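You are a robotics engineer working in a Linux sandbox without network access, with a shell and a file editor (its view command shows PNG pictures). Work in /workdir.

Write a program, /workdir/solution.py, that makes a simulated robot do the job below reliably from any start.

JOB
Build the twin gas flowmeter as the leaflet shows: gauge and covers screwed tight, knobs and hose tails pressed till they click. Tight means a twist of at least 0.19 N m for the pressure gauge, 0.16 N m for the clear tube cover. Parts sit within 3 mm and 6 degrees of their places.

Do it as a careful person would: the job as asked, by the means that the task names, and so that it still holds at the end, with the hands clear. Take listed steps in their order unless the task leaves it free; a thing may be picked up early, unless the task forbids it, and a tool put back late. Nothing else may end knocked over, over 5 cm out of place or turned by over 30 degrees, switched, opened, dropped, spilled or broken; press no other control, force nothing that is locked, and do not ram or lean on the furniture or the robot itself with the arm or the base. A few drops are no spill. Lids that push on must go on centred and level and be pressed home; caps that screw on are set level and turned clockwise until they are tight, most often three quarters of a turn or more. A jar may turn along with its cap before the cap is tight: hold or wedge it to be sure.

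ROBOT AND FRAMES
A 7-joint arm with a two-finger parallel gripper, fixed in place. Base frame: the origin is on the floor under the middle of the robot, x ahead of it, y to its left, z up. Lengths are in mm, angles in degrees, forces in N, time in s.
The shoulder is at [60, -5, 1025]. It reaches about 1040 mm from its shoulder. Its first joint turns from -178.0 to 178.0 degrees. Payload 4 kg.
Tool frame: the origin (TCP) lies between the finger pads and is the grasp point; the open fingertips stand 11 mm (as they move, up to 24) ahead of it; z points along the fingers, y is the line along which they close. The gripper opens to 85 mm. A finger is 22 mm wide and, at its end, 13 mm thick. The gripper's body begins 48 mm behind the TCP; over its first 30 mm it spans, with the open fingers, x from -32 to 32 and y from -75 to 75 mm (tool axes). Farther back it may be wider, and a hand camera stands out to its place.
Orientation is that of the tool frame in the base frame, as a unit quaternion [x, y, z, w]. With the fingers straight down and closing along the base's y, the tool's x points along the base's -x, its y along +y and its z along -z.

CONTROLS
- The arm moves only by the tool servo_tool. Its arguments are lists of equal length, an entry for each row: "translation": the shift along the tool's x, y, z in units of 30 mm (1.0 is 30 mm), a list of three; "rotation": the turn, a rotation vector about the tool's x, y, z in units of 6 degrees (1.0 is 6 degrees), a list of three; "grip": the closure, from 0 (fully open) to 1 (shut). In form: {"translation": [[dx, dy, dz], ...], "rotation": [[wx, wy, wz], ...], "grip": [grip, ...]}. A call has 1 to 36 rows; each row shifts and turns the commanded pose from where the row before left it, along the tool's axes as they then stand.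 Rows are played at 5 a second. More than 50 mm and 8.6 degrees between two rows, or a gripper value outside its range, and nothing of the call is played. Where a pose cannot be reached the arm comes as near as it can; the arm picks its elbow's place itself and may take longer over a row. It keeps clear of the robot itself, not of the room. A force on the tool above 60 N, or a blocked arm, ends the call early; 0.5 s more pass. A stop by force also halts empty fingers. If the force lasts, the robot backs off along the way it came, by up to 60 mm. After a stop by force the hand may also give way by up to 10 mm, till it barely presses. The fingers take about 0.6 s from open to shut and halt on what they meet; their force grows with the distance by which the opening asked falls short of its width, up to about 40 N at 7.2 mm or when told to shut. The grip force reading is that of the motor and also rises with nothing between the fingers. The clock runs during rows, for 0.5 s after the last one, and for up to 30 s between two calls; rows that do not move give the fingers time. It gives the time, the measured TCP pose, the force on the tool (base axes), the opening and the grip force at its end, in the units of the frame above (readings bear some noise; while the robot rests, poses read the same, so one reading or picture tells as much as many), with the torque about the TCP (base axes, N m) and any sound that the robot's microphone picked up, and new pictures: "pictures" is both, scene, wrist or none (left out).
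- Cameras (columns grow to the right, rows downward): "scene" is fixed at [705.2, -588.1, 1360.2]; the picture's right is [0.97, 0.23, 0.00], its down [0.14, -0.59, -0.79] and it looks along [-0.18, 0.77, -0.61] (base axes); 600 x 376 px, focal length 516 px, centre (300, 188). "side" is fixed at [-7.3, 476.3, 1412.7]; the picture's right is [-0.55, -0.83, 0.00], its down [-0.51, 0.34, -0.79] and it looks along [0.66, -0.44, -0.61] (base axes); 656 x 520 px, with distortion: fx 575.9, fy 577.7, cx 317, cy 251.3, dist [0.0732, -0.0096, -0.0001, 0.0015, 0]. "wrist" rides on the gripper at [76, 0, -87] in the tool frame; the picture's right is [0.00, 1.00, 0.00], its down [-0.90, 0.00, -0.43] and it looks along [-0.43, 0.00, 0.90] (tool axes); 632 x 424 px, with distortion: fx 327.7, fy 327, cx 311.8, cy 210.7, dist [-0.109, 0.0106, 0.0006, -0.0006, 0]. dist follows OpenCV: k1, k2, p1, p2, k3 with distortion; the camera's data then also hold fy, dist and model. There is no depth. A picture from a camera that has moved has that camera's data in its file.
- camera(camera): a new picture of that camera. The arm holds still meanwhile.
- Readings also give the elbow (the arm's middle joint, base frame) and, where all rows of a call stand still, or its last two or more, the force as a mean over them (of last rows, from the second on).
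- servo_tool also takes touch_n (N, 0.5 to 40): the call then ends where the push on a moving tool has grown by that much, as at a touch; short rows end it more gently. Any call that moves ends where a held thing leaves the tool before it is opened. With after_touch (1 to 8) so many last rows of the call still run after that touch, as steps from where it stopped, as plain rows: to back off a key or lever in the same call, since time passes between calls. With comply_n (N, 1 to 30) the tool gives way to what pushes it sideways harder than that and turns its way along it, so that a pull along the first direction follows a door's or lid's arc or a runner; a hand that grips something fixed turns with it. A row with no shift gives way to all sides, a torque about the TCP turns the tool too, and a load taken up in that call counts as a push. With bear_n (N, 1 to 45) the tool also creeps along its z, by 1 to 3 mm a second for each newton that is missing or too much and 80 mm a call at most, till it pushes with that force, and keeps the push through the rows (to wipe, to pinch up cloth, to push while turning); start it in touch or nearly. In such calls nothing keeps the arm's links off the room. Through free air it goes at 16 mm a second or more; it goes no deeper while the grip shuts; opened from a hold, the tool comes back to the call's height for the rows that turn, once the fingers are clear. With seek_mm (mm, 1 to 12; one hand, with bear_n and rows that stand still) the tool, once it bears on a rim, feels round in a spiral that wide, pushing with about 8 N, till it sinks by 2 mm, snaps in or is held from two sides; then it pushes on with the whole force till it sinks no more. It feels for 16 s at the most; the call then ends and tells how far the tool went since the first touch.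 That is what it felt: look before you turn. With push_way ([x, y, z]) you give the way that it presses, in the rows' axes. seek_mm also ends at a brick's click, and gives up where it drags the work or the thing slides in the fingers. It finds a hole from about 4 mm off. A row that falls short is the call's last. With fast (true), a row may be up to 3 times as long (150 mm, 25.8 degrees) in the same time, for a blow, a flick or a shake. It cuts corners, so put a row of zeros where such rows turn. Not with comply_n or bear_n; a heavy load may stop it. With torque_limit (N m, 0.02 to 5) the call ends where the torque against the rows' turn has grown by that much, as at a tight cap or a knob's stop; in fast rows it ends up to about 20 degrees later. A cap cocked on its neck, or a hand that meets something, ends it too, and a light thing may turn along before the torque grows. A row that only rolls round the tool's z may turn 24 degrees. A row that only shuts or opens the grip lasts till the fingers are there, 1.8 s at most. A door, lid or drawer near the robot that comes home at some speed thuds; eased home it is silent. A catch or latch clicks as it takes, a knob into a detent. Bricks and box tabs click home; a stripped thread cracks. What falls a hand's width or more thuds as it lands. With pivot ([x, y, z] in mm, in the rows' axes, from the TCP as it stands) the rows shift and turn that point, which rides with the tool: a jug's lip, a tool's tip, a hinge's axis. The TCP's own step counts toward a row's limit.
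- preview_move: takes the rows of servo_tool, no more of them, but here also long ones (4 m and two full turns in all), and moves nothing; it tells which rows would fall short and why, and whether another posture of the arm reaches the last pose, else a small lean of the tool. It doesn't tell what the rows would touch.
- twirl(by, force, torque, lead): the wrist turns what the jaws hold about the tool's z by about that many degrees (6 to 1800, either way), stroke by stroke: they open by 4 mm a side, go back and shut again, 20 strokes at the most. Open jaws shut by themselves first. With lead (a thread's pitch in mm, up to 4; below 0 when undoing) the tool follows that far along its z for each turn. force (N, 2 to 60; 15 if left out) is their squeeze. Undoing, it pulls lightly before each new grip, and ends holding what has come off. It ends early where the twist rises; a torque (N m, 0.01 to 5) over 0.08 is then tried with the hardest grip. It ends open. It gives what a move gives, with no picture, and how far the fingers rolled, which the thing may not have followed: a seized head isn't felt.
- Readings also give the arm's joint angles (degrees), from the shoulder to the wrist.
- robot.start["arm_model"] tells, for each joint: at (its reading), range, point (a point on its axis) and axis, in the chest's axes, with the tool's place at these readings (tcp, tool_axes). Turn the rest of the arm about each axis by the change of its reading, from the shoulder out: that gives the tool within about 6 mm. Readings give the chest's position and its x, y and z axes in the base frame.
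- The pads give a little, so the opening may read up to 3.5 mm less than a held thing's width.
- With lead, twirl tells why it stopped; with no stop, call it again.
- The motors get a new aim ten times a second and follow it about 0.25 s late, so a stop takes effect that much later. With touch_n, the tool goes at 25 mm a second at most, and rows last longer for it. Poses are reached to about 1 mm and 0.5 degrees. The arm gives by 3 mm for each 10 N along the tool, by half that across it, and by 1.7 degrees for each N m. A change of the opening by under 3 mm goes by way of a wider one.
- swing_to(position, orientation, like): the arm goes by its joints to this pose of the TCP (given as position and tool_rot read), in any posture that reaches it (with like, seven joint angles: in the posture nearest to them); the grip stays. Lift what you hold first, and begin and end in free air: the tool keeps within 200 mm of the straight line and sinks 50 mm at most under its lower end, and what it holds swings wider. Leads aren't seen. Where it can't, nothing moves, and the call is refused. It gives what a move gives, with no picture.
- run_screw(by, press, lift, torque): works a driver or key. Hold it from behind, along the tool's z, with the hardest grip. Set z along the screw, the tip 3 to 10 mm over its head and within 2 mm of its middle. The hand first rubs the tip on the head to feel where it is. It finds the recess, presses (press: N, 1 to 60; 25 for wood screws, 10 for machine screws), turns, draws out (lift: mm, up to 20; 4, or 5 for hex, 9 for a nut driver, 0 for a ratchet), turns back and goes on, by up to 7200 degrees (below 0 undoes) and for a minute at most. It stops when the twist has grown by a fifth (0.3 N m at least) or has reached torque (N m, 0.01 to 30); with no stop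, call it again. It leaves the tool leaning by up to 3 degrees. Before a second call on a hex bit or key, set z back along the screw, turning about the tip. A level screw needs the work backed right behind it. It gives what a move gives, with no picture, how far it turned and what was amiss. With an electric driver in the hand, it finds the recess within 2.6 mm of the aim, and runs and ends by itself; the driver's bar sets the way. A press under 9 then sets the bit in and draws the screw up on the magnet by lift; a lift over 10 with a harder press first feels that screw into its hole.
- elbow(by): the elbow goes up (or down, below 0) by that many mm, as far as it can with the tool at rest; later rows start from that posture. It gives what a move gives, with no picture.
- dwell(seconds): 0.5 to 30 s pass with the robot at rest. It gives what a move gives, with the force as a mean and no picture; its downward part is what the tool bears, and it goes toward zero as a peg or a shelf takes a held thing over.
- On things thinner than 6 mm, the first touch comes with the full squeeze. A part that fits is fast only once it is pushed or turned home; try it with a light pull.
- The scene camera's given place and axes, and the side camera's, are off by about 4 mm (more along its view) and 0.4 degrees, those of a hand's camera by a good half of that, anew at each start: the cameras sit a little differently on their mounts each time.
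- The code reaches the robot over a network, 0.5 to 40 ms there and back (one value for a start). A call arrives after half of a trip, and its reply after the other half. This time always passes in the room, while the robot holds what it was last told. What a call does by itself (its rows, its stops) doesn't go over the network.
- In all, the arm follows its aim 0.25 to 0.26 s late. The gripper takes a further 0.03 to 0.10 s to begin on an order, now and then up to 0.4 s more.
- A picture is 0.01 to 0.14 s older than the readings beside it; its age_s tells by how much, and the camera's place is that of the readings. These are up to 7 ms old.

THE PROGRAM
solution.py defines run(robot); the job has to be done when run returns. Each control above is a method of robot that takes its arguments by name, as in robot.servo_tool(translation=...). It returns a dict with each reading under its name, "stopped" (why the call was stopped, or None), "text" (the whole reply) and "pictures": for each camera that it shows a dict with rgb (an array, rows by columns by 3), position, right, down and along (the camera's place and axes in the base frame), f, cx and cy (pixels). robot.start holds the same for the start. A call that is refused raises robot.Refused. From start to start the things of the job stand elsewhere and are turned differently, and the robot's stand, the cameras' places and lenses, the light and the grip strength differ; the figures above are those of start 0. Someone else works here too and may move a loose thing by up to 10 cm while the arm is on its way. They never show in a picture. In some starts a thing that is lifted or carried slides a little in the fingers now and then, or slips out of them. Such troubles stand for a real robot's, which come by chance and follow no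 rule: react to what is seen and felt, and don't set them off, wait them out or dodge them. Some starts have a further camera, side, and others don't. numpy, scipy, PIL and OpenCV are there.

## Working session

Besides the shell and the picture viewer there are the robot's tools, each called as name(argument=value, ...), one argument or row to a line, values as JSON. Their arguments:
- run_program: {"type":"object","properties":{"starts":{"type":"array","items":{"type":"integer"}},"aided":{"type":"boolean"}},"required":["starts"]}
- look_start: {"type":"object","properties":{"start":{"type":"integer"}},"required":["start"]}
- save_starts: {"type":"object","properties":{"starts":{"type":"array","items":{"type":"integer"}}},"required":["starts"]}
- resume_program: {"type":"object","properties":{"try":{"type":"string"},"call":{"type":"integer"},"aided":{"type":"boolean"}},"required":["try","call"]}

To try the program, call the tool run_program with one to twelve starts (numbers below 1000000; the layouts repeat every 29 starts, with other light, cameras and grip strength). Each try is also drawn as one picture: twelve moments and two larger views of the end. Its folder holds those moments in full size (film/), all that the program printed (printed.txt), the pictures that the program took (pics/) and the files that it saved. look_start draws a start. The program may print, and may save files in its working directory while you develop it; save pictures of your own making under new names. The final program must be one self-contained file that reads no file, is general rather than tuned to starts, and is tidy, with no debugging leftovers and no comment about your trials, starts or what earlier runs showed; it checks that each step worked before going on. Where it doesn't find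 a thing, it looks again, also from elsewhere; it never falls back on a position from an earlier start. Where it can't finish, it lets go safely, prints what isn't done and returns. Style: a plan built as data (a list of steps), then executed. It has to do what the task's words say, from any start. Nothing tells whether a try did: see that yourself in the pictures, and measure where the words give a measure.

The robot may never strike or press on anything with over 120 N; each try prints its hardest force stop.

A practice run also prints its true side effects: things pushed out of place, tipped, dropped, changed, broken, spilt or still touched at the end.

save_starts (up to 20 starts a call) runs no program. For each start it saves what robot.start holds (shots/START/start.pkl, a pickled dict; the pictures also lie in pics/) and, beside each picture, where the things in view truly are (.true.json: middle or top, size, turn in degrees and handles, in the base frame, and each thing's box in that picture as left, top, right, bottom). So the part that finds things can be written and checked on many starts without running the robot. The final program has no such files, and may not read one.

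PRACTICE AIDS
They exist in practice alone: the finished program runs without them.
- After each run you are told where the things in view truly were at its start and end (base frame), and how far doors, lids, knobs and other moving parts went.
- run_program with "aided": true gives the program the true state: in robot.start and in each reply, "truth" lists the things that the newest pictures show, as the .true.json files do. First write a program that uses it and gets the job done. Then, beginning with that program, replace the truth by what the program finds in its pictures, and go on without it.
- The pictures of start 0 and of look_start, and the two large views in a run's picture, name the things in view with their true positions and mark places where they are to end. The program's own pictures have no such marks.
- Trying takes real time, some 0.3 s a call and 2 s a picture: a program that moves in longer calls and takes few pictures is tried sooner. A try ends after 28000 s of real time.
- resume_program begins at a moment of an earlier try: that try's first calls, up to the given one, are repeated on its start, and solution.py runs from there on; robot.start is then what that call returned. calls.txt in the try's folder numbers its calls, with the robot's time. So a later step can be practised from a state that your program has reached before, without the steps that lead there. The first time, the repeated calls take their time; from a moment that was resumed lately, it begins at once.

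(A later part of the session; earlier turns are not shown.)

```bash
cd /workdir/dev/src; cat d_view.py
```

```text
# ---------------------------------------------------------------- pictures

LENS = ("f", "fy", "cx", "cy", "dist", "right", "down", "along")


def ramp(values, low, high):
    return np.clip((values - low) / (high - low), 0, 1)


def blur(image, sigma):
    return cv2.GaussianBlur(image, (0, 0), sigma)


def white_of(images):
    """The colour that plain light grey has under this light."""
    pixels = np.vstack([image[:250:4, ::4].reshape(-1, 3) for image in images]).astype(float) + 1
    level = pixels.mean(1)
    return np.median(pixels[(pixels.max(1) < 1.4 * pixels.min(1)) & (level >= np.median(level))], 0)


@dataclass
class Optics:
    """What is learnt about the hand camera: its white, and its mount's error as a shift and a turn."""
    white: np.ndarray = None
    mount: np.ndarray = field(default_factory=lambda: np.zeros(6))


class View:
    """A picture of the hand camera together with the pose it was taken from."""

    def __init__(self, picture, position, gap, optics):
        self.rgb, self.gap, self.optics = picture["rgb"], gap, optics
        self.lens = {"fy": picture["f"], "dist": np.zeros(5), **{key: picture[key] for key in LENS if key in picture}}
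        axes = np.array([picture["right"], picture["down"], picture["along"]]).T
        self.tool = Pose(position, Rotation.from_matrix(axes @ CAMERA_AXES.T).as_matrix())
        self.focal, self.centre = np.array([self.lens[key] for key in LENS[:4]], float).reshape(2, 2)
        self.distortion = np.array(self.lens["dist"], float)

    def camera(self, change=0.0):
        mount = self.optics.mount + change
        return Pose(self.tool.to_world(CAMERA_AT + mount[:3]), self.tool.R @ CAMERA_AXES @ spin(mount[3:]))

    def project(self, points, change=0.0):
        local = self.camera(change).to_local(points)
        x, y = np.moveaxis(local[..., :2] / np.maximum(local[..., 2:], 1.0), -1, 0)
        k1, k2, p1, p2, _ = self.distortion
        r2 = x * x + y * y
        gain = 1 + k1 * r2 + k2 * r2 * r2
        bent = np.stack([x * gain + 2 * p1 * x * y + p2 * (r2 + 2 * x * x),
                         y * gain + 2 * p2 * x * y + p1 * (r2 + 2 * y * y)], -1)
        return np.clip(bent, -20, 20) * self.focal + self.centre

    def rays(self, pixels):
        flat = cv2.undistortPoints(((pixels - self.centre) / self.focal)[:, None], np.eye(3), self.distortion)
        return unit(np.c_[flat[:, 0], np.ones(len(flat))] @ self.camera().R.T)

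    def scale_at(self, point):
        """Millimetres to a pixel."""
        return norm(point - self.camera().p) / self.focal[0]

    def pick(self, image, pixels):
        index = np.rint(pixels).astype(int)
        return image[index[..., 1].clip(0, image.shape[0] - 1), index[..., 0].clip(0, image.shape[1] - 1)]

    def shows(self, points):
        return self.pick(self.open_sight, self.project(points)) > 0

    def halved(self):
        """The same view at half the size, in which a rough guess still meets its edges."""
        return View({"rgb": cv2.resize(self.rgb, None, fx=0.5, fy=0.5, interpolation=cv2.INTER_AREA),
                     **self.lens, **{key: self.lens[key] / 2 for key in LENS[:4]}},
                    self.tool.p, self.gap, self.optics)

    def compare(self, earlier):
        """Adds the map "new" of the edges that an earlier picture from the same place does not have."""
        before = cv2.dilate(abs(earlier.edges), np.ones((7, 7), np.uint8))
        self.colours["new"] = np.uint8(255 * ramp(blur(ramp(abs(self.edges) - before, 0.15, 0.5), 2), 0, 0.4))

    @cached_property
    def open_sight(self):
        """Mask of the picture without its border and the fingers."""
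        mask = np.zeros(self.rgb.shape[:2], np.uint8)
        mask[4:-4, 4:-4] = 1
        for box, side in product(finger_boxes(self.gap + 1), (1, -1)):
            points = self.tool.to_world(box_surface(*box, 10) * [1, side, 1])
            pixels = self.project(points[self.camera().to_local(points)[:, 2] > 25])
            cv2.fillConvexPoly(mask, cv2.convexHull(np.rint(pixels).astype(np.int32)), 0)
        return mask

    @cached_property
    def tones(self):
        """Brightness, redness and blueness on a log scale; plain light grey is about 0 in each."""
        r, g, b = np.moveaxis(np.log(self.rgb / self.optics.white + 0.08), -1, 0)
        return np.dstack([(r + g + b) / 3, r - g, b - g]).astype(np.float32)

    @cached_property
    def contrasts(self):
        """The tones, weighted so that a change of colour counts for more than a shadow."""
        return self.tones * np.float32([1, 3, 3])

    @cached_property
    def edges(self):
        """Direction of the edge at each pixel as a doubled angle; its length is 1 at a sharp edge."""
        fine, broad = ((cv2.Sobel(image, -1, 1, 0) + 1j * cv2.Sobel(image, -1, 0, 1)) / 8
                       for image in (blur(self.contrasts, 0.8), blur(self.contrasts, 3)))
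        power = (abs(fine) ** 2).sum(2) + 1e-9
        sharp = ramp((fine * broad.conj()).real.sum(2) / power, 1.0, 0.55)
        return (sharp * (fine ** 2).sum(2) / (power + 0.022 ** 2)).astype(np.complex64)

    @cached_property
    def colours(self):
        """How much each pixel looks like each of the kit's colours, from 0 to 1."""
        level, red, blue = cv2.split(blur(self.tones, 0.8))
        grey, cyan = ramp(np.hypot(red, blue), 0.22, 0.12), blue - red
        bright = blur(level, 2)
        maps = {"red": ramp(red, 0.3, 0.55),
                "green": ramp(-red, 0.15, 0.35) * ramp(-blue, 0.0, 0.2),
                "blue": ramp(blue, 0.15, 0.35),
                "brass": ramp(-blue, 0.25, 0.6) * ramp(red, 0.5, 0.35) * ramp(red, 0.0, 0.1),
                "wood": ramp(-blue, 0.1, 0.2) * ramp(red, 0.4, 0.3) * ramp(red, 0.03, 0.08),
                "white": grey * ramp(bright - blur(level, 9), 0.02, 0.14) * ramp(bright, -0.3, -0.1)}
        maps["new"] = np.zeros_like(level)
        maps["dark"] = grey * ramp(level, -0.3, -0.5)
        maps["cyan"] = ramp(cyan, -0.15, 0.0) * ramp(cyan - blur(cyan, 12), 0.03, 0.25) * ramp(level, -0.9, -0.6)
        return {name: np.uint8(255 * image) for name, image in maps.items()}


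def colour_at(views, colour, points):
    """How much the points show a colour, as a mean over the views that have them in sight."""
    total, seen = 0.0, 0.0
    for view in views:
        pixels = view.project(points)
        shown = view.pick(view.open_sight, pixels)
        total, seen = total + shown * (view.pick(view.colours[colour], pixels) / 255), seen + shown
    return total / np.maximum(seen, min(len(views), 1.5))


# ---------------------------------------------------------------- outlines and their fit to pictures

def circle(radius, centre, spacing=2.0):
    """Points of a level circle and their outward directions."""
    angles = np.linspace(0, 360, max(12, int(2 * np.pi * radius / spacing)), endpoint=False)
    outward = np.c_[cos(angles), sin(angles), 0 * angles]
    return centre + radius * outward, outward


def rectangle(half_x, half_y, z):
    """Points of a level rectangle and their outward directions."""
    points, outward = [], []
    for way in np.array([(1, 0, 0), (0, 1, 0), (-1, 0, 0), (0, -1, 0)], float):
        points.append((way + np.linspace(-0.9, 0.9, 14)[:, None] * np.cross(UP, way)) * [half_x, half_y, 0] + z * UP)
        outward.append(np.tile(way, (14, 1)))
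    return np.vstack(points), np.vstack(outward)


def far_rims(rims, eye):
    """Of rims with their outward directions, the stretches that stand out against what is behind them."""
    points, outward = map(np.vstack, zip(*rims))
    far = (unit(eye - points) * outward).sum(1) < 0.05
    return points[far], np.cross(UP, outward[far])


def block_outline(eye):
    rims = [rectangle(*slab) for slab in BLOCK_SLABS]
    for x, y, radius, z, way in BLOCK_RINGS:
        points, outward = circle(radius, np.array([x, y, z]), 2.5)
        if radius > 2 or unit(eye - points[0])[2] > 0.8:
            rims.append((points, outward if way > 0 else outward / 100))
    return far_rims(rims, eye)


def tray_outline(_eye):
    points, outward = rectangle(*TRAY_HALVES, TRAY_HEIGHT)
    return points, np.cross(UP, outward)


def hidden_by(cylinder, points, eye):
    """Which points an upright cylinder about the origin hides from the eye."""
    radius, low, high = cylinder
    ray = eye - points
    a, b = (ray[:, :2] ** 2).sum(1) + 1e-9, (ray[:, :2] * points[:, :2]).sum(1)
    root = np.sqrt(np.maximum(b * b - a * ((points[:, :2] ** 2).sum(1) - (radius - 0.3) ** 2), 0))
    ends = (np.array([[low + 0.3], [high - 0.3]]) - points[:, 2]) / np.where(ray[:, 2] == 0, 1e-9, ray[:, 2])
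    return np.max([(-b - root) / a, ends.min(0), 0 * a], 0) < np.minimum((-b + root) / a, ends.max(0))


@lru_cache(None)
def rims_of(kind):
    rings = {(r, z) for r, low, high in kind.body for z in (low, high)
             if not any(wider > r and z in (a, b) for wider, a, b in kind.body)}
    points, outward = map(np.vstack, zip(*(circle(r, z * UP) for r, z in sorted(rings) + list(kind.rings))))
    return points, np.cross(UP, outward)


def part_outline(kind, lowest=-1.0):
    """A function that gives a part's visible edges (points and directions) for an eye in its frame."""
    def outline(eye):
        points, tangents = ([item] for item in rims_of(kind))
        for (radius, low, high), side in product(kind.body, (1, -1)):
            if norm(eye[:2]) > 1.5 * radius:
                graze = bearing(eye) + side * np.degrees(np.arccos(radius / norm(eye[:2])))
                spacing = 2.0 * (1 + kind.clear) / norm(unit(eye)[:2])
                heights = np.arange(low + 1, high, spacing)[:, None]
                points.append(radius * heading(graze) + heights * UP)
                tangents.append(UP + 0 * heights)
        points, tangents = np.vstack(points), np.vstack(tangents)
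        shown = points[:, 2] > lowest
        for cylinder in kind.body:
            if not kind.clear or cylinder[2] - cylinder[1] < 20:
                shown &= ~hidden_by(cylinder, points, eye)
        return points[shown], tangents[shown]
    return outline


def traced(view, outline, pose):
    """An outline's points in sight: their pixels, their normals there, and the share of line each stands for."""
    points, tangents = outline(pose.to_local(view.camera().p))
    pixels = view.project(pose.to_world(points))
    along = (view.project(pose.to_world(points + 0.1 * unit(tangents))) - pixels) * 10
    shown = view.pick(view.open_sight, pixels) > 0
    share = np.minimum(norm(along) * view.scale_at(pose.p), 1) ** 2
    return points[shown], pixels[shown], unit(along)[shown, ::-1] * [1, -1], share[shown]


def agreement(views, outline, pose, shifts=np.zeros((1, 3))):
    """How well the pictures' edges agree with an outline (up to 1), for each shift of its pose."""
    total, count = np.zeros(len(shifts)), 0
    for view in views:
        points, pixels, normals, share = traced(view, outline, pose)
        if len(points):
            middle = pose.to_world(points.mean(0))
            moved = pixels + (view.project(middle + shifts) - view.project(middle))[:, None]
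            edge = view.pick(view.edges, moved) * (normals @ [1, -1j]) ** 2
            total += np.maximum(3 * edge.real - 2 * abs(edge), -0.3 * abs(edge)) @ share
            count += share.sum()
    return total / max(count, 15)


def square_of(reach, step):
    line = np.arange(-np.ceil(reach / step), np.ceil(reach / step) + 0.5) * step
    return np.array([(x, y, 0.0) for x in line for y in line])


def best_match(views, outline, poses, reach):
    """The pose, among these and their level shifts, whose outline agrees best with the pictures."""
    shifts = square_of(reach, 1.2 * min(view.scale_at(poses[0].p) for view in views))
    scores = np.array([agreement(views, outline, pose, shifts) for pose in poses])
    which, shift = np.unravel_index(scores.argmax(), scores.shape)
    return poses[which].shifted(shifts[shift]), scores.max()


def nearest_match(view, outline, pose, window):
    """The points of an outline, put where the whole of it agrees best with the picture within a window of pixels."""
    moved, score = best_match([view], outline, [pose], window * view.scale_at(pose.p))
    points, pixels, normals, share = traced(view, outline, moved)
    return points, pixels, normals, share * ramp(score, 0.15, 0.4)


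def nearest_edges(view, outline, pose, window):
    """For each point of an outline, the strongest edge across it within a window of pixels."""
    points, pixels, normals, share = traced(view, outline, pose)
    steps = np.arange(-window - 2, window + 2.1, 0.25)
    probes = pixels[:, None] + steps[:, None] * normals[:, None]
    profiles = np.stack([ndimage.map_coordinates(view.contrasts[..., c], [probes[..., 1], probes[..., 0]], order=1)
                         for c in range(3)], -1)
    strength = norm(ndimage.gaussian_filter1d(profiles, 2.5, axis=1, order=1)) * 4
    before, here, after = strength[:, 7:-9], strength[:, 8:-8], strength[:, 9:-7]
    peaks = np.where((here >= before) & (here > after), here / (1 + (steps[8:-8] / window) ** 2), 0)
    best = np.arange(len(points)), peaks.argmax(1)
    bend = np.minimum(before[best] - 2 * here[best] + after[best], -1e-9)
    offset = steps[8:-8][best[1]] + 0.125 * (before[best] - after[best]) / bend
    found = peaks[best] > 0.02
    return (points[found], (pixels + offset[:, None] * normals)[found], normals[found],
            (share * ramp(here[best], 0.0, 0.1))[found])


def adjust(views, outline, pose, freedom, pivot=None, axes=np.eye(3), windows=(2.5, 1.5, 1.5)):
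    """Moves a pose until its outline lies on the pictures' edges.

    `freedom` says how far it may be off along and about `axes`. With six more numbers the camera's
    mount is corrected as well.
    """
    pivot = pose.p if pivot is None else pivot
    freedom = np.r_[freedom, np.zeros(12 - len(freedom))]

    def placed(x):
        about = spin(axes @ x[3:6])
        return Pose(pivot + about @ (pose.p - pivot) + axes @ x[:3], about @ pose.R)

    def misfit(x):
        return np.concatenate([((view.project(placed(x).to_world(points), x[6:]) - pixels) * normals).sum(1)
                               for view, (points, pixels, normals, _) in zip(views, marks)])

    x, free, mount = np.zeros(12), np.flatnonzero(freedom), views[0].optics.mount.copy()
    for window in windows:
        views[0].optics.mount = mount + x[6:]
        marks = [(nearest_edges if window < 6 else nearest_match)(view, outline, placed(x), window) for view in views]
        views[0].optics.mount = mount
        trust = np.concatenate([mark[3] for mark in marks])
        slopes = np.stack([(misfit(x + 0.01 * np.eye(12)[i]) - misfit(x)) * 100 for i in free], 1)
        for _ in range(5):
            off = misfit(x)
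            weighted = slopes.T * trust / (1 + (off * 3 / window) ** 2)
            x[free] -= np.linalg.solve(weighted @ slopes + np.diag(freedom[free] ** -2.0),
                                       weighted @ off + x[free] / freedom[free] ** 2)
    views[0].optics.mount = mount + x[6:]
    return placed(x)
```

```bash
cd /workdir/dev/src; cat e_bench.py
```

```text
# ---------------------------------------------------------------- finding things

SURE, LIKELY = 0.42, 0.12       # merits from afar: a part is there, or the place is worth a closer look
PERCH = 15.0                    # radius of a thing on whose top a fallen part may well stay
GRID = np.stack(np.meshgrid(np.arange(100.0, 1100, 3), np.arange(-480.0, 760, 3), indexing="ij"), -1)


def lifted(xy, z):
    return np.concatenate([xy, np.broadcast_to(z, xy.shape[:-1])[..., None]], -1)


def peaks_of(values, least, most):
    """Grid places of the highest separate peaks."""
    values = ndimage.gaussian_filter(values, 1.0)
    top = (values == ndimage.maximum_filter(values, 5)) & (values > least)
    return GRID[top][np.argsort(-values[top])[:most]]


def find_block(views):
    """The block's pose from its outline and its two blue ports, or the hose tails in them; else None."""
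    x, y, _, z, _ = BLOCK_RINGS[2]
    ports = np.vstack([peaks_of(blur(colour_at(views, colour, lifted(GRID, TABLE + height)), 2), 0.05, 12)
                       for colour, height in (("blue", z), (TAIL.colour, TAIL.seat[2] + TAIL.mark))])
    guesses = [Pose(lifted((a + b) / 2, TABLE) - y * heading(bearing(a - b) + 90 + off), turn("z", bearing(a - b) + off))
               for a, b in combinations(ports, 2) if abs(norm(a - b) - 2 * x) < 10
               for off in (-2, 0, 2, 178, 180, 182)]
    if not guesses:
        return None
    pose, score = best_match(views, block_outline, guesses, 6)
    return pose if score > 0.3 else None


def find_tray(views):
    """The tray's pose from its wood and its rim, or None."""
    wood = colour_at(views, "wood", lifted(GRID, TABLE + TRAY_HEIGHT)) > 0.6
    labels, count = ndimage.label(ndimage.binary_opening(wood, iterations=3))
    if not count:
        return None
    cells = GRID[labels == np.bincount(labels[labels > 0]).argmax()]
    centre, _, angle = cv2.minAreaRect(cells.astype(np.float32))
    guesses = [Pose(lifted(np.array(centre), TABLE), turn("z", angle + side + off))
               for side in (0, 90) for off in range(-3, 4)]
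    pose, score = best_match(views, tray_outline, guesses, 14)
    return adjust(views, tray_outline, pose, (5, 5, 0, 0, 0, 3)) if score > 0.3 else None


def triangulate(views):
    """Points in space from features that two views share."""
    sift, matcher = cv2.SIFT_create(1500), cv2.BFMatcher()
    features = []
    for view in views:
        spots, codes = sift.detectAndCompute(cv2.cvtColor(view.rgb, cv2.COLOR_RGB2GRAY), view.open_sight)
        if len(spots) > 10:
            features.append((view.camera().p, view.rays(np.array([spot.pt for spot in spots])), codes))
    cloud = [np.zeros((0, 3))]
    for (eye_a, rays_a, codes_a), (eye_b, rays_b, codes_b) in combinations(features, 2):
        pairs = [(m.queryIdx, m.trainIdx) for m, n in matcher.knnMatch(codes_a, codes_b, 2)
                 if m.distance < 0.8 * n.distance]
        if pairs:
            a, b = rays_a[[i for i, _ in pairs]], rays_b[[j for _, j in pairs]]
            across = np.cross(a, b)
            size = np.maximum((across ** 2).sum(1), 1e-6)
            depth = (np.cross(eye_b - eye_a, b) * across).sum(1) / size
            sound = (abs(unit(across) @ (eye_b - eye_a)) < 4) & (size > 0.03) & (depth > 100)
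            cloud.append((eye_a + depth[:, None] * a)[sound])
    return np.vstack(cloud)


def find_leaflet(views):
    """The leaning card as a pose (x along its foot, z out of its face) and its half width, or None."""
    cloud = triangulate(views)
    cloud = cloud[(cloud[:, 2] > TABLE + 5) & (cloud[:, 2] < TABLE + 400)]
    high = cloud[cloud[:, 2] > TABLE + 60]
    if len(high) < 15:
        return None
    trios = high[np.random.default_rng(0).integers(len(high), size=(500, 3))]
    normals = unit(np.cross(trios[:, 1] - trios[:, 0], trios[:, 2] - trios[:, 0]))
    near = (abs(((cloud[:, None] - trios[:, 0]) * normals).sum(2)) < 4) & (abs(abs(normals[:, 2]) - 0.5) < 0.35)
    face = cloud[near[:, near.sum(0).argmax()]]
    if len(face) < 15:
        return None
    normal = np.linalg.svd(face - face.mean(0), full_matrices=False)[2][2]
    normal = normal * np.sign(normal[2])
    along = unit(np.cross(UP, normal))
    left, right = np.percentile((face - face.mean(0)) @ along, (1.5, 98.5))
    return (Pose(face.mean(0) + along * (left + right) / 2, np.array([along, np.cross(normal, along), normal]).T),
            (right - left) / 2 + 50)


def outline_of(part):
    """A part's outline without what is sunk in the tray."""
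    sunk = part.upright and abs(part.bottom + part.kind.sunk - TABLE - TRAY_HEIGHT) < 1
    return part_outline(part.kind, part.kind.sunk + 1 if sunk and part.kind.sunk else -1)


def settle(views, part, loose=False):
    """Refines a part's pose: as it rests on the level, or `loose` to lean on something."""
    lie = (6, 0, 10) if loose else (0.3, 0, 1.5)
    freedom = (5, 5, *lie, 10) if part.slanting else (5, 5, 0, 0, 0, 0)
    return Part(part.kind, adjust(views, outline_of(part), part.pose, freedom, part.middle,
                                  turn("z", bearing(part.axis)), (4, 2.5, 1.5, 1.5)[not loose:]))


def colour_of(views, part):
    """How much a part shows its own colour where it is thought to be."""
    kind = part.kind
    if kind is GAUGE and not part.upright:
        return 0.2 + colour_at(views, "brass", part.pose.to_world(circle(4, 5 * UP)[0])).mean()
    heights = (kind.mark,) if kind.height > 30 else (3, kind.mark)
    return max(colour_at(views, kind.colour, part.pose.to_world(circle(kind.width * share, z * UP)[0])).mean()
               for z in heights for share in (0.15, 0.35))


def sense_of(views, part):
    """Evidence, from -1 to 1, that a part with like ends is the way round that it is thought to be."""
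    kind, votes = part.kind, 0.0
    if kind is TUBE and part.slanting:
        foot, top = (colour_at(views, kind.colour, part.pose.to_world(circle(4, z * UP)[0])).mean() for z in (9, 70))
        votes = 2 * (top - foot)
    for view, (way, z) in product(views if kind.hollow else (), ((-1, 0), (1, kind.height))):
        facing = way * unit(view.camera().p - part.at(z)) @ part.axis
        inside, outside = (view.pick(view.tones[..., 0], view.project(part.pose.to_world(circle(r, z * UP)[0])))
                           for r in (0.6 * kind.hollow[0], (kind.hollow[0] + kind.radius) / 2))
        darker = ramp(np.median(outside) - np.median(inside), 0.02, 0.16)
        votes += ramp(facing, 0.2, 0.5) * (2 * darker - 1) * (1 if z == kind.hollow[1] else -1)
    return np.clip(votes, -1, 1)


def merit(views, part):
    """How well the pictures bear out a part's outline and colour, up to about 1."""
    fit = agreement(views, outline_of(part), part.pose)[0] * ramp(colour_of(views, part), 0.0, 0.25)
    return fit * (1 + 0.2 * sense_of(views, part)) - 0.04 * (not part.upright)


def convincing(kind):
    """The merit that a close look must give; clear parts show fainter edges."""
    return 0.22 if kind.clear else 0.32


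def still_there(views, part):
    near = [view for view in views if view.shows(part.middle)]
    return bool(near) and merit(near, settle(near, part)) > 1.5 * LIKELY


def holds_float(views, seat):
    """Whether a tube is redder at the float's place than higher up."""
    low, high = (np.mean([view.pick(view.tones[..., 1], view.project(circle(2, seat + z * UP)[0])) for view in views])
                 for z in (FLOAT.height - 3, FLOAT.height + 12))
    return low - high > 0.17


@dataclass
class Bench:
    """What is known of the things on the table."""
    block: Pose = None
    tray: Pose = None
    leaflet: tuple = None
    parts: list = field(default_factory=list)
    firm: list = field(default_factory=list)        # points known to lie over the table top

    def loose(self, kind=None):
        return [part for part in self.parts if not part.side and kind in (None, part.kind)]

    def missing(self):
        return [kind for kind in KINDS if sum(part.kind is kind for part in self.parts) < kind.count]

    def fitted(self, kind, side):
        return next((part for part in self.parts if part.kind is kind and part.side == side), None)

    def seat(self, kind, side):
        return self.block.to_world(np.array(kind.seat) * [side, 1, 1])

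    def mouth(self, kind, side):
        """Where a part's foot first meets its seat."""
        return self.seat(kind, side) + kind.travel * UP

    def is_at_seat(self, part, side):
        return part.upright and norm((part.pose.p - self.seat(part.kind, side))[:2]) < 4

    def safe_level(self):
        """The height above which the hand cannot meet a part whose place is not known."""
        return TABLE + max([TRAY_HEIGHT + kind.height for kind in self.missing()], default=0)

    def move_block(self, block):
        self.block = block
        for part in self.parts:
            if part.side:
                part.pose = Pose(self.seat(part.kind, part.side), np.eye(3))

    def note_table(self):
        """Notes where things stand; there is table top between those places, and a strip of it beside the tray."""
        self.firm = [part.pose.p for part in self.parts] + [
            pose.to_world([x * a, y * b, 0]) for pose, x, y, _ in self.slabs() for a, b in product((1, -1), (1, -1))]
        if self.tray:
            away = max(np.r_[self.tray.R.T[:2], -self.tray.R.T[:2]], key=lambda way: way @ (self.tray.p - self.block.p))
            self.firm += [self.tray.p + 290 * away + side * 110 * np.cross(UP, away) for side in (1, -1)]
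        if self.leaflet:
            face, half = self.leaflet
            foot = face.p - face.R[:, 1] * (face.p[2] - TABLE) / face.R[2, 1]
            self.firm += [foot + side * half * face.R[:, 0] for side in (1, -1)]

    def slabs(self):
        slabs = [(self.block, x, y, TABLE + top) for x, y, top in BLOCK_SLABS]
        return slabs + ([(self.tray, *TRAY_HALVES, TABLE + TRAY_HEIGHT)] if self.tray else [])

    def ground(self, xy, least=PERCH):
        """The height of the table, the tray, the block, or a post or part with at least this radius."""
        height = np.full(xy.shape[:-1], TABLE)
        posts = [(self.block.to_world([x, y, 0]), r, TABLE + top) for x, y, r, top in BLOCK_POSTS] + [
            (part.middle, part.kind.radius, part.at(part.kind.height)[2]) for part in self.parts if part.upright]
        for centre, radius, top in posts:
            if radius >= least:
                height = np.where(norm(xy - centre[:2]) < radius, np.maximum(height, top), height)
        for pose, half_x, half_y, top in self.slabs():
            local = abs(pose.to_local(lifted(xy, TABLE)))
            height = np.where((local[..., 0] < half_x) & (local[..., 1] < half_y), np.maximum(height, top), height)
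        return height

    def has_room_for(self, part):
        """Whether a part could be there without being inside something else."""
        core = np.array([part.at(part.kind.height * share) for share in (0.3, 0.5, 0.8)])
        return Obstacles(self).clearance(core) > min(0.6 * part.kind.radius, 4)

    def stances(self, kind, xy, height, fallen):
        """The ways in which a part may rest with its axis at `height` over `xy`, each as a list of poses."""
        reach = kind.height / 2 + 5 if fallen else 3
        around = xy + square_of(reach, reach / 2)[:, :2]
        grounds = np.union1d(self.ground(around), self.ground(around, 9 if fallen else PERCH))
        step = 15 if kind.height < 60 else 6
        for ground in grounds:
            for sunk in {0, kind.sunk * (ground == TABLE + TRAY_HEIGHT)}:
                yield [resting(kind, UP, xy, ground - sunk, height)]
            for slant in kind.slants if fallen else ():
                azimuths = [0] if slant == 180 else np.arange(0, 180 if slant == 90 and kind is FLOAT else 360, step)
                yield [resting(kind, heading(azimuth + bearing(xy - SHOULDER[:2]) + 90, 90 - slant), xy, ground, height)
                       for azimuth in azimuths]

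    def recognise(self, views, kind, xy, height, reach, fallen):
        """Fits of a part that has its axis at `height` over about `xy`, with their merits, best first."""
        rough = [view.halved() if view.scale_at(lifted(xy, TABLE)) < kind.height / 50 else view for view in views]
        fits = []
        for poses in self.stances(kind, xy, height, fallen):
            outline = outline_of(Part(kind, poses[0]))
            part = Part(kind, best_match(rough, outline, poses, reach)[0])
            ways = (part, part.flipped()) if part.slanting and (kind.hollow or kind is TUBE) else (part,)
            fits += [settle(views, settle(rough, way, kind.height > 60)) for way in ways]
        return sorted(((part, merit(views, part)) for part in fits), key=lambda fit: -fit[1])

    def spots(self, views, colour, heights, size, most):
        """Places clear of the known things at which a colour stands out at `heights` over the ground."""
        ground = self.ground(GRID)
        tint = colour_at(views, colour, lifted(GRID, ground + heights)) * (self.ground(GRID, 9.5) == ground)
        tint, obstacles = blur(tint, size / 18) - blur(tint, size / 3), Obstacles(self)
        spots = (lifted(xy, self.ground(xy)) for xy in peaks_of(tint * self.nearness, 0.08, 150))
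        return [spot for spot in spots if obstacles.clearance(spot[None] + 5 * UP) > 0][:most]

    @property
    def nearness(self):
        """For the grid: 1 round the block and the tray, less far from them."""
        return 1 - 0.6 * ramp(3 * ndimage.distance_transform_edt(self.ground(GRID) == TABLE), 150, 300)

    def candidates(self, views, kind, fallen, breadth):
        """Fits of a kind of part wherever its colour, or something new, stands out; with their merits."""
        def spots(colour, heights, size, most):
            return self.spots(views, colour, heights, size, most * breadth)

        standing = kind.mark - kind.sunk * (self.ground(GRID) == TABLE + TRAY_HEIGHT)
        size, clues = max(kind.height, kind.width), []
        if size < 30 or not fallen:
            clues += [(spot, kind.mark, 8) for spot in spots(kind.colour, standing, kind.width, 7 if fallen else 10)]
        if fallen:
            for colour in sorted({"brass" if kind is GAUGE else kind.colour, "new"} - {"white", "dark"}):
                clues += [(spot, kind.height / 2, 6 + size / 5) for spot in spots(colour, kind.radius, 1.3 * size, 3)]
            if kind is COVER:
                clues += [(spot, kind.mark, 12) for spot in spots(kind.colour, kind.radius, kind.width, 6)]
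        for spot, height, reach in clues:
            near = [view for view in views if view.shows(spot + kind.radius * UP)]
            if near:
                yield self.recognise(near, kind, spot[:2], height, reach, fallen)[0]

    def is_over_table(self, point, margin):
        hull = cv2.convexHull(np.float32([known[:2] for known in self.firm]))
        return cv2.pointPolygonTest(hull, (float(point[0]), float(point[1])), True) > margin

    def free_spots(self, part, obstacles):
        """Places on the table with room round them, handiest first."""
        spots = [lifted(xy, TABLE) for xy in GRID[::8, ::8].reshape(-1, 2) if self.is_over_table(xy, 10)]
        room = [min(obstacles.clearance(spot[None] + 10 * UP, table=False), 70) for spot in spots]
        cost = [norm(spot - part.pose.p) / 10 + abs(norm((spot - SHOULDER)[:2]) - 600) / 10 - space
                for spot, space in zip(spots, room)]
        return [spots[i] for i in np.argsort(cost) if room[i] > part.kind.radius + 15]


class Obstacles:
    """The things on the table as rounded boxes that reach down to it.

    Since nothing overhangs, the way straight up from a free pose is free as well.
    """

    def __init__(self, bench, without=(), open_at=None, also=(), floor=TABLE):
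        rows = [(*pose.p[:2], bearing(pose.R[:, 0]), x, y, 0, top) for pose, x, y, top in bench.slabs()]
        posts = [(*bench.block.to_world([x, y, 0])[:2], 0, 0, 0, r, TABLE + top) for x, y, r, top in BLOCK_POSTS]
        for part in [part for part in bench.parts if part not in without] + list(also):
            kind = part.kind
            if part.slanting:
                half = kind.height / 2 * norm(part.axis[:2]) + kind.radius * abs(part.axis[2])
                rows.append((*part.middle[:2], bearing(part.axis), half, kind.radius, 0,
                             part.pose.p[2] + lift_of(kind, -part.axis)))
            else:
                posts += [(*part.middle[:2], 0, 0, 0, r, max(part.at(a)[2], part.at(b)[2])) for r, a, b in kind.body]
        rows += [post for post in posts if open_at is None or norm(np.array(post[:2]) - open_at[:2]) > 6]
        self.boxes, self.leaflet, self.floor = np.array(rows, float), bench.leaflet, floor

    def squared_to(self, point):
        """The azimuths along and across the walls near a point."""
        walls = self.boxes[(self.boxes[:, 3] > 0) & (self.distances(lifted(point[None, :2], TABLE))[0] < 25), 2]
        return np.add.outer(np.unique(walls), np.arange(0, 360, 90)).ravel()

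    def distances(self, points):
        x, y, azimuth, half_x, half_y, radius, top = self.boxes.T
        dx, dy = points[:, :1] - x, points[:, 1:2] - y
        along = abs(dx * cos(azimuth) + dy * sin(azimuth)) - half_x
        across = abs(dy * cos(azimuth) - dx * sin(azimuth)) - half_y
        return corner_distance(corner_distance(along, across) - radius, 3 * (points[:, 2:] - top))

    def clearance(self, points, table=True):
        """Least distance from the points to anything; height counts threefold, being known better."""
        least = 3 * (points[:, 2].min() - self.floor) if table else 200.0
        if self.leaflet:
            local = self.leaflet[0].to_local(points)
            beside, above = abs(local[:, 0]) - self.leaflet[1], points[:, 2] - TABLE - 300
            least = min(least, np.max([local[:, 2] - 4, beside, above], 0).min())
        points = points[points[:, 2] < self.boxes[:, 6].max() + 30]
        return min(least, self.distances(points).min(initial=90.0))


def corner_distance(a, b):
    return np.hypot(np.maximum(a, 0), np.maximum(b, 0)) + np.minimum(np.maximum(a, b), 0)
```

```bash
cd /workdir/dev/src; cat f_plan.py g_arm.py
```

```text
# ---------------------------------------------------------------- choosing grips, viewpoints and paths

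LOOK_MARGIN, TRAVEL_MARGIN, FINGER_MARGIN, SNUG_MARGIN, BRUSHING_MARGIN = 12.0, 15.0, 2.5, 0.8, -1.5
WIDE_PLAY, RELEASE_PLAY, SNUG_PLAY = 13.0, 7.0, 4.0
HANDY_REACH = 790.0
SLIDE = 8.0             # how far a part may have slid down in the fingers unnoticed


@dataclass
class Transfer:
    """How a part is taken and where it is put."""
    pick: Pose
    place: Pose
    opening: float
    width: float
    sweep: tuple = (0, 0)   # how far the hand may turn from `place` about the part, either way

    def leeway(self, pose):
        """How far the hand may still turn from a pose: clockwise, and back."""
        low, high = self.sweep
        angle = wrapped(azimuth_of(pose.R) - azimuth_of(self.place.R) - (low + high) / 2)
        return (high - low) / 2 + angle, (high - low) / 2 - angle


def foot_in_hand(kind, axis, stretch, width, floors, asides=range(-14, 15), overhang=0.0):
    """Where a part's foot should be in the tool frame for the longest hold, and that hold's length.

    `axis` is the part's in the tool frame. The middle of the `stretch` that may be held comes to one of `asides`
    from the pads' middle. `floors` pairs each tilt that the tool will have with the height that the pads must
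    then keep over the part's lowest point. A hold may lie past the pads' ends by `overhang`.
    """
    (low, high), tip = stretch, fingertip(width)
    middles = np.array([(x, 0, tip - depth) for x in asides for depth in np.arange(-6, 24, 0.5)])
    feet = middles - (low + high) / 2 * axis
    spine = feet[:, None] + np.linspace(0, kind.height, 12)[:, None] * axis
    allowed = ((abs(spine[..., 0]) > 22) | (spine[..., 2] > tip - PAD_LENGTH - 8)).all(1)       # clear of the links
    for tilt, floor in floors:
        up = tool_up(tilt)
        lowest = min(np.array([side * PAD_HALF_WIDTH, 0, tip]) @ up for side in (1, -1))
        allowed &= lowest - feet @ up + lift_of(kind, np.array([norm(np.cross(axis, up)), 0, axis @ up])) >= floor
    half, along = (high - low) / 2, axis
    if abs(axis[1]) > 0.7:
        half, along = min(kind.body[0][0], kind.body[-1][0]), tool_up(floors[0][0])
    line = middles[:, None] + np.arange(0.25 - half, half, 0.5)[:, None] * along
    inside = (ramp(PAD_HALF_WIDTH - abs(line[..., 0]), 0, 4) * ramp(tip + overhang - line[..., 2], 0, 1)
              * ramp(line[..., 2] - tip + PAD_LENGTH - 8, 0, 1))
    hold = inside.sum(1) / 2 * allowed
    centring = abs((line[..., 0] * inside).sum(1) / (inside.sum(1) + 1e-9)) + abs(tip - 11 - middles[:, 2]) / 4
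    best = (np.minimum(hold, 24) - 0.05 * centring).argmax()
    return feet[best], hold[best]


def strain(pose, points, obstacles, headroom, margin=FINGER_MARGIN):
    """How awkward a pose of the hand is; infinite where it is not to be had."""
    free = min(ease(pose), ease(pose.raised(headroom)))
    room = obstacles.clearance(pose.to_world(points)) if free > 0 else -1
    if room < margin:
        return np.inf
    return max(0, 8 - room) ** 2 / 5 + max(0, 20 - free) / 10


def round_about(point, step):
    return bearing(point - SHOULDER) + np.arange(-180, 181, step)


def holding(foot, azimuth, tilt, foot_in_tool):
    R = attitude(azimuth, tilt)
    return Pose(foot - R @ foot_in_tool, R)


def easiest(poses, *conditions):
    costs = [strain(pose, *conditions) for pose in poses]
    costs = [cost + abs(joints_for(pose)[6]) / 300 if cost < np.inf else cost for cost, pose in zip(costs, poses)]
    return min(costs), poses[int(np.argmin(costs))]


def cheapest(options):
    return min(options, key=lambda option: option[0])


def best_pick(part, azimuths, tilt, foot, width, obstacles, margin=FINGER_MARGIN):
    """The cost, the pose and the opening of the easiest way to get the fingers round a part."""
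    poses, options = [holding(part.pose.p, azimuth, tilt, foot) for azimuth in azimuths], []
    for play in (WIDE_PLAY, RELEASE_PLAY, SNUG_PLAY)[:2 + (margin < FINGER_MARGIN)]:
        opening = min(width + play, FULL_GAP)
        cost, pose = easiest(poses, hand_points(width, opening), obstacles, 30, margin)
        options.append((cost + 25 / play - 25 / WIDE_PLAY, pose, opening))
    return cheapest(options)


def best_sweep(poses, points, obstacles, headroom, travel):
    """Of poses round a screwed part, the widest free run and the pose in it at which to set the part on."""
    labels, count = ndimage.label([strain(pose, points, obstacles, travel) < 5 for pose in poses])
    if not count:
        return np.inf, None, None
    run = np.flatnonzero(labels == np.bincount(labels[labels > 0]).argmax())
    cost, place = easiest([poses[i] for i in run], points, obstacles, headroom)
    at, span = poses.index(place), 10 * (len(run) - 1)
    return cost + 400 / min(span + 1, 200), place, (10 * (run[0] - at), 10 * (run[-1] - at))


def approach_height(kind):
    """How far above its seat a part's foot is clear of everything that is fitted before it."""
    return (STOPPER.seat[2] + STOPPER.height - kind.seat[2] if kind is COVER else kind.travel) + 14


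def plan_fitting(bench, part, side):
    """The best way to take an upright part to its seat, or None."""
    kind, seat = part.kind, bench.seat(part.kind, side)
    at_pick, at_seat = Obstacles(bench, [part], part.pose.p), Obstacles(bench, [part], seat)
    headroom, points = approach_height(kind), hand_points(kind.width + RELEASE_PLAY)
    if kind is FLOAT:
        seat, headroom = bench.mouth(kind, side) - kind.pad_floor * UP, 20
    best, least, steepest = None, np.inf, 60
    for tilt, spare in product(range(0, 61, 5), (0, 3, 6)):
        foot, hold = foot_in_hand(kind, tool_up(tilt), kind.band, kind.width, [(tilt, kind.pad_floor + spare)])
        cost = tilt / 15 + 25 / max(hold, 0.1)
        if hold < 4 or cost >= least or tilt > steepest:
            continue
        poses = [holding(seat, azimuth, tilt, foot) for azimuth in round_about(seat, 10)]
        at_place, place, sweep = (best_sweep(poses, points, at_seat, headroom, kind.travel) if kind.twist
                                  else (*easiest(poses, points, at_seat, headroom), (0, 0)))
        if cost + at_place < least:
            steepest = min(steepest, max(tilt + 15, 45))
            at_start, pick, opening = best_pick(part, round_about(part.pose.p, 15), tilt, foot, kind.width, at_pick)
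            if cost + at_place + at_start < least:
                best, least = Transfer(pick, place, opening, kind.width, sweep), cost + at_place + at_start
    return best


def can_be_stood_up(part, obstacles):
    """Whether there is room to take a lying part with the hand tilted far enough to set it upright."""
    poses = [Pose(lifted(part.middle[:2], TABLE + 29), attitude(bearing(part.axis) + back, tilt))
             for back, tilt in ((180, 55), (0, -35))]
    return (obstacles.clearance(part.surface(), table=False) > 15
            and easiest(poses, hand_points(part.kind.width + WIDE_PLAY), obstacles, 30)[0] < 2)


def plan_set_down(held, width, tilt, spots, obstacles):
    """The cost and the pose of the best way to put a held part on one of the spots, with the tool at `tilt`."""
    kind, points, best = held.kind, hand_points(min(width + WIDE_PLAY, FULL_GAP)), (np.inf, None)
    for count, spot in enumerate(spots[:150:3]):
        poses = []
        for azimuth in round_about(spot, 15):
            rest = Part(kind, resting(kind, attitude(azimuth, tilt) @ held.axis, spot[:2], TABLE, kind.height / 2))
            if not rest.slanting or can_be_stood_up(rest, obstacles):
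                pose = holding(rest.pose.p, azimuth, tilt, held.pose.p)
                poses.append(pose.raised(max(0, TABLE + 2.5 - pose.to_world(points)[:, 2].min())))
        if poses:
            best = cheapest([best, easiest(poses, points, obstacles, 40)])
        if best[0] < 1.5 + count / 4:
            break
    return best


def ways_to_take(part, obstacles, endwise):
    """Sets of azimuths from which the hand can close on a part, with the stretch that it holds and the width."""
    radius, *stretch = part.kind.bulk
    if part.upright and part.kind.clear:
        stretch = part.kind.band
    if not part.slanting:
        return [(np.r_[round_about(part.pose.p, 20), obstacles.squared_to(part.middle)], stretch, 2 * radius)]
    ways = [([bearing(part.axis) + side], stretch, 2 * radius) for side in (0, 180)]
    if endwise and abs(part.axis[2]) < 0.3 and part.kind.height + SNUG_PLAY <= FULL_GAP:
        ways += [([bearing(part.axis) + side], (0, part.kind.height), part.kind.height) for side in (90, -90)]
    return ways


def picks_for_turning(part, slants, obstacles, margin):
    """Ways to take a part so that it can be put down at one of `slants` from upright, with their costs."""
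    kind, snug = part.kind, margin < FINGER_MARGIN
    floors = (1.2, 3, 7, BLOCK_SLABS[0][2] + 1, TRAY_HEIGHT + 1) if snug else (1.5, 3, 6, 9)
    asides = ([0], [-4], [4], [-7], [7], [-9], [9], [-14], [14]) if snug else (range(-14, 15),)
    for (azimuths, stretch, width), tilt in product(ways_to_take(part, obstacles, snug), range(-40, 61, 5)):
        axis = attitude(azimuths[0], tilt).T @ part.axis
        endwise = abs(axis[1]) > 0.7
        afters = [max(tilt, 0)] if endwise else [wrapped(lean_of(axis) - slant) for slant in slants]
        afters = [after for after in afters if -42 < after < 62 and not (snug and abs(after - tilt) > 55)]
        handy = [azimuth for azimuth in azimuths if ease(Pose(part.middle + 15 * UP, attitude(azimuth, tilt))) > -8]
        for after, floor, aside in product(afters if handy else (), floors, asides):
            limits = [(tilt, floor), (after, -1.5 if kind is FLOAT else min(floor, 2.5))]
            foot, hold = foot_in_hand(kind, axis, stretch, width, limits, aside, snug * kind.radius / 7)
            if hold > 3:
                cost, pick, opening = best_pick(part, handy, tilt, foot, width, obstacles, margin)
                cost += 25 / hold + (abs(tilt) + abs(after)) / 30 + snug * abs(aside[0]) / 5
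                if cost < np.inf:
                    yield cost, pick, opening, width, after


def plan_turning(bench, part, slants, margin, without=()):
    """The best way to take a part and put it down in the open at one of `slants` from upright, or None."""
    obstacles = Obstacles(bench, [part, *without])
    picks = sorted(picks_for_turning(part, slants, obstacles, margin), key=lambda option: option[0])
    spots = bench.free_spots(part, obstacles) if picks else []
    best, least = None, np.inf
    for cost, pick, opening, width, after in picks[:8]:
        if cost < least - 1:
            at_place, place = plan_set_down(part.gripped(pick), width, after, spots, obstacles)
            if cost + at_place < least:
                best, least = Transfer(pick, place, opening, width), cost + at_place
    return best


def ways_out(bench, part):
    """Level shifts by which a part can slide out into the open."""
    obstacles, surface = Obstacles(bench, [part]), part.surface() + UP
    least = min(obstacles.clearance(surface, table=False), 0) - 1
    for azimuth in np.r_[obstacles.squared_to(part.middle), np.arange(0, 360, 30)]:
        for shift in np.arange(10, 300, 10)[:, None] * heading(azimuth):
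            room = obstacles.clearance(surface + shift, table=False)
            if room < least or not bench.is_over_table(part.middle + shift, -25):
                break
            if room > 20 and norm(shift) > 25 and norm((part.middle + shift - SHOULDER)[:2]) < HANDY_REACH:
                yield shift
                break


def plan_nudge(bench, part):
    """Where the shut fingers begin and end a push that slides a part towards the open, and its shift; or None."""
    points, obstacles, on_the_way = hand_points(0), Obstacles(bench), Obstacles(bench, [part])
    azimuths, options = np.r_[round_about(part.middle, 20), on_the_way.squared_to(part.middle)], []
    for shift, azimuth, tilt in product(ways_out(bench, part), azimuths, range(0, 46, 15)):
        way, R = unit(shift), attitude(azimuth, tilt)
        rear = part.middle + way * ((part.surface() - part.middle) @ way).min()
        for behind, aside in product((19, 35), (0, 6, -6, 11, -11)):
            tip = rear - behind * way + aside * np.cross(UP, way)
            start = Pose(lifted(tip[:2], part.bottom + 2 + PAD_HALF_WIDTH * sin(tilt)) - fingertip(0) * R[:, 2], R)
            cost = norm(shift) / 40 + abs(aside) / 4 + tilt / 20 + strain(start, points, obstacles, 30, SNUG_MARGIN)
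            if cost < np.inf:
                pushes = list(takewhile(lambda push: strain(start.shifted((behind - 12 + push) * way), points,
                                                            on_the_way, 30, SNUG_MARGIN) < np.inf,
                                        np.arange(0, norm(shift) + 1, 10)))
                if len(pushes) > 1:
                    options.append((cost + (norm(shift) - pushes[-1]) / 3, start,
                                    start.shifted((behind - 12 + pushes[-1]) * way), pushes[-1] * way))
    return cheapest(options)[1:] if options else None


def viewpoint(target, wish, distance, obstacles, screens, unlike=None, slant=0.0):
    """A free pose, turned as nearly like `wish` as may be, from which the camera has `target` in plain sight.

    If it can be, the line of sight is at least `slant` from the vertical and well away from that of the view `unlike`.
    """
    options = []
    for R in [wish] + [attitude(azimuth, tilt) for azimuth in round_about(target, 20) for tilt in range(-30, 61, 10)]:
        sight = R @ CAMERA_AXES @ unit(np.array([0, -0.1, 1]))
        apart = np.degrees(np.arccos(min(sight @ unit(target - unlike.camera().p), 1))) if unlike else 90
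        hidden = screens.clearance(target - np.arange(15, 160, 5)[:, None] * sight) < 8
        cost = norm(spin_of(wish.T @ R)) + 12 * (max(0, slant - slant_of(-sight)) + max(0, 35 - apart)) + 400 * hidden
        options += [(cost + further, Pose(target - (distance + further) * sight - R @ CAMERA_AT, R))
                    for further in (0, 20, 45, 80, 130)]
    for _, pose in sorted(options, key=lambda option: option[0]):
        if (ease(pose) > 3 and joints_for(pose)[5] > 28
                and obstacles.clearance(pose.to_world(hand_points(FULL_GAP))) > LOOK_MARGIN):
            return pose
    raise Setback("there is no place to look from")


def straight(start, goal, step):
    """Poses along the straight way, close enough together for one row each."""
    about = spin_of(start.R.T @ goal.R)
    count = 1 + int(max(norm(goal.p - start.p) / step, norm(about) / 8))
    return [Pose(start.p + (goal.p - start.p) * i / count, start.R @ spin(about * i / count))
            for i in range(1, count + 1)]


def between(start, goal):
    """Poses along the joints' straight way, close enough together for one row each."""
    a, b = joints_for(start), joints_for(goal)
    count = 1 + int(max(norm(goal.p - start.p) / 25, abs(a - b).max() / 6, norm(spin_of(start.R.T @ goal.R)) / 6))
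    return [pose_for(a + (b - a) * i / count) for i in range(1, count + 1)]


def route(start, goal, obstacles, hand, load):
    """The lowest free way up, across and down for the points of the hand and its load: its two corners, or None."""
    def room(pose):
        return obstacles.clearance(np.vstack([pose.to_world(hand), pose.to_world(load) - SLIDE * UP]))

    def climbs(low, high):
        least = min(room(low) - 0.5, 5)
        return all(room(within_reach(low.raised(rise))) > least for rise in np.arange(10, high.p[2] - low.p[2], 10))

    for level in np.arange(min(start.p[2], goal.p[2]), TABLE + 440, 12):
        first, last = (within_reach(pose.raised(max(0, level - pose.p[2]))) for pose in (start, goal))
        if (all(room(pose) > TRAVEL_MARGIN for pose in [first, last] + between(first, last))
                and climbs(start, first) and climbs(goal, last)):
            return first, last
    return None


# ---------------------------------------------------------------- moving the arm

class Arm:
    """Moves that are reckoned from the measured pose, the latest readings, and what the hand holds."""

    def __init__(self, robot):
        self.robot, self.optics = robot, Optics()
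        self.opening, self.clicked = FULL_GAP, False
        self.held, self.width = None, 0.0       # the part in the hand, posed in the tool frame, and its width
        self.read(robot.start)

    def read(self, reply):
        self.pose = Pose(np.array(reply["position"], float), Rotation.from_quat(reply["tool_rot"]).as_matrix())
        self.gap, self.joints = reply["finger_gap"], np.array(reply["joint angles"])
        self.force = np.array(reply.get("mean force", reply["contact_force"]), float)
        self.torque, self.stopped = np.array(reply["ft_torque"], float), reply.get("stopped")
        self.clicked |= any(sound in str(reply.get("heard")) for sound in ("snap", "click"))
        if self.held and self.gap < 0.4 * self.width:
            name, self.held = self.held.kind.name, None
            raise Setback(f"the {name} slipped out of the fingers")

    @property
    def foot(self):
        """Where the held part's foot is, unless it has slid."""
        return self.pose.to_world(self.held.pose.p)

    def follow(self, poses, **limits):
        """Goes through poses, a row to each; tells whether it got to the end."""
        path = [self.pose]
        for pose in poses:
            path += straight(path[-1], pose, 45)
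        steps = list(zip(path, path[1:]))
        for first in range(0, len(steps), 36):
            rows = steps[first:first + 36]
            self.read(self.robot.servo_tool(
                translation=[(a.to_local(b.p) / 30).tolist() for a, b in rows],
                rotation=[(spin_of(a.R.T @ b.R) / 6).tolist() for a, b in rows],
                grip=[float(np.clip(1 - self.opening / FULL_GAP, 0, 1))] * len(rows), **limits))
            if self.stopped:
                return False
        return True

    def move(self, goal, step=20.0, rest=0, **limits):
        return self.follow(straight(self.pose, goal, step) + [goal] * rest, **limits)

    def lift(self, by, step, **limits):
        return self.move(self.pose.raised(by), step, **limits)

    def set_fingers(self, opening):
        self.opening = min(opening, FULL_GAP)
        self.follow([self.pose] * 3)

    def glide(self, point, target, heights, touch):
        """Brings a point of the tool down on `target` by way of heights over it; False if it meets something."""
        return all(self.move(self.pose.shifted(target + height * UP - self.pose.to_world(point)), 2.5, touch_n=touch)
                   for height in heights)

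    def rise(self):
        self.lift(20, 8)
        self.move(aloft(self.pose))

    def swing(self, goal):
        """Goes to a pose by way of free air, and gets the arm into its usual posture there."""
        self.rise()
        for drawn_in in (0, 40, 90):
            over = aloft(goal).shifted(-drawn_in * heading(bearing(wrist_of(goal))))
            try:
                self.read(self.robot.swing_to(position=over.p.tolist(), like=joints_for(over).tolist(),
                                              orientation=Rotation.from_matrix(over.R).as_quat().tolist()))
            except self.robot.Refused:
                self.follow(between(self.pose, aloft(pose_for(joints_for(self.pose) * [1, 1, 1, 1, 0.5, 1, 0.5]))))
                continue
            self.follow(straight(self.pose, aloft(goal), 20) + straight(aloft(goal), goal, 20))
            return
        raise Setback("the arm finds no way")

    def in_posture(self):
        return abs(self.joints[2]) < 45 and self.joints[5] > 10 and abs(self.joints[6] - joints_for(self.pose)[6]) < 35

    def straighten(self):
        """Puts the elbow back on top."""
        if abs(self.joints[2]) > 25:
            self.read(self.robot.elbow(by=150))

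    def travel(self, goal, obstacles, opening=None):
        """Takes the hand and its load to a free pose, and sets the fingers on the way."""
        hand = hand_points(round(self.gap), round(opening or self.gap))
        corners = route(self.pose, goal, obstacles, hand, self.held.surface() if self.held else np.zeros((0, 3)))
        if corners is None:
            raise Setback("there is no free way for the hand")
        first, last = corners
        arrived = norm(first.p - self.pose.p) < 1 or self.move(first)
        self.opening = opening or self.opening
        if not (arrived and self.follow(between(self.pose, last) + [last])):
            raise Setback(f"the move was cut short ({self.stopped})")
        self.straighten()
        if norm(self.pose.p - last.p) > 10 or norm(spin_of(self.pose.R.T @ last.R)) > 4 or not self.in_posture():
            self.swing(last)
        if norm(self.pose.p - last.p) > 2.5 and norm(goal.p - last.p) > 1:
            self.move(last)
        if not self.move(goal, 15):
            raise Setback(f"the move was cut short ({self.stopped})")

    def look(self):
        picture = self.robot.camera(camera="wrist")["pictures"]["wrist"]
        return View(picture, self.pose.p, self.gap, self.optics)
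```

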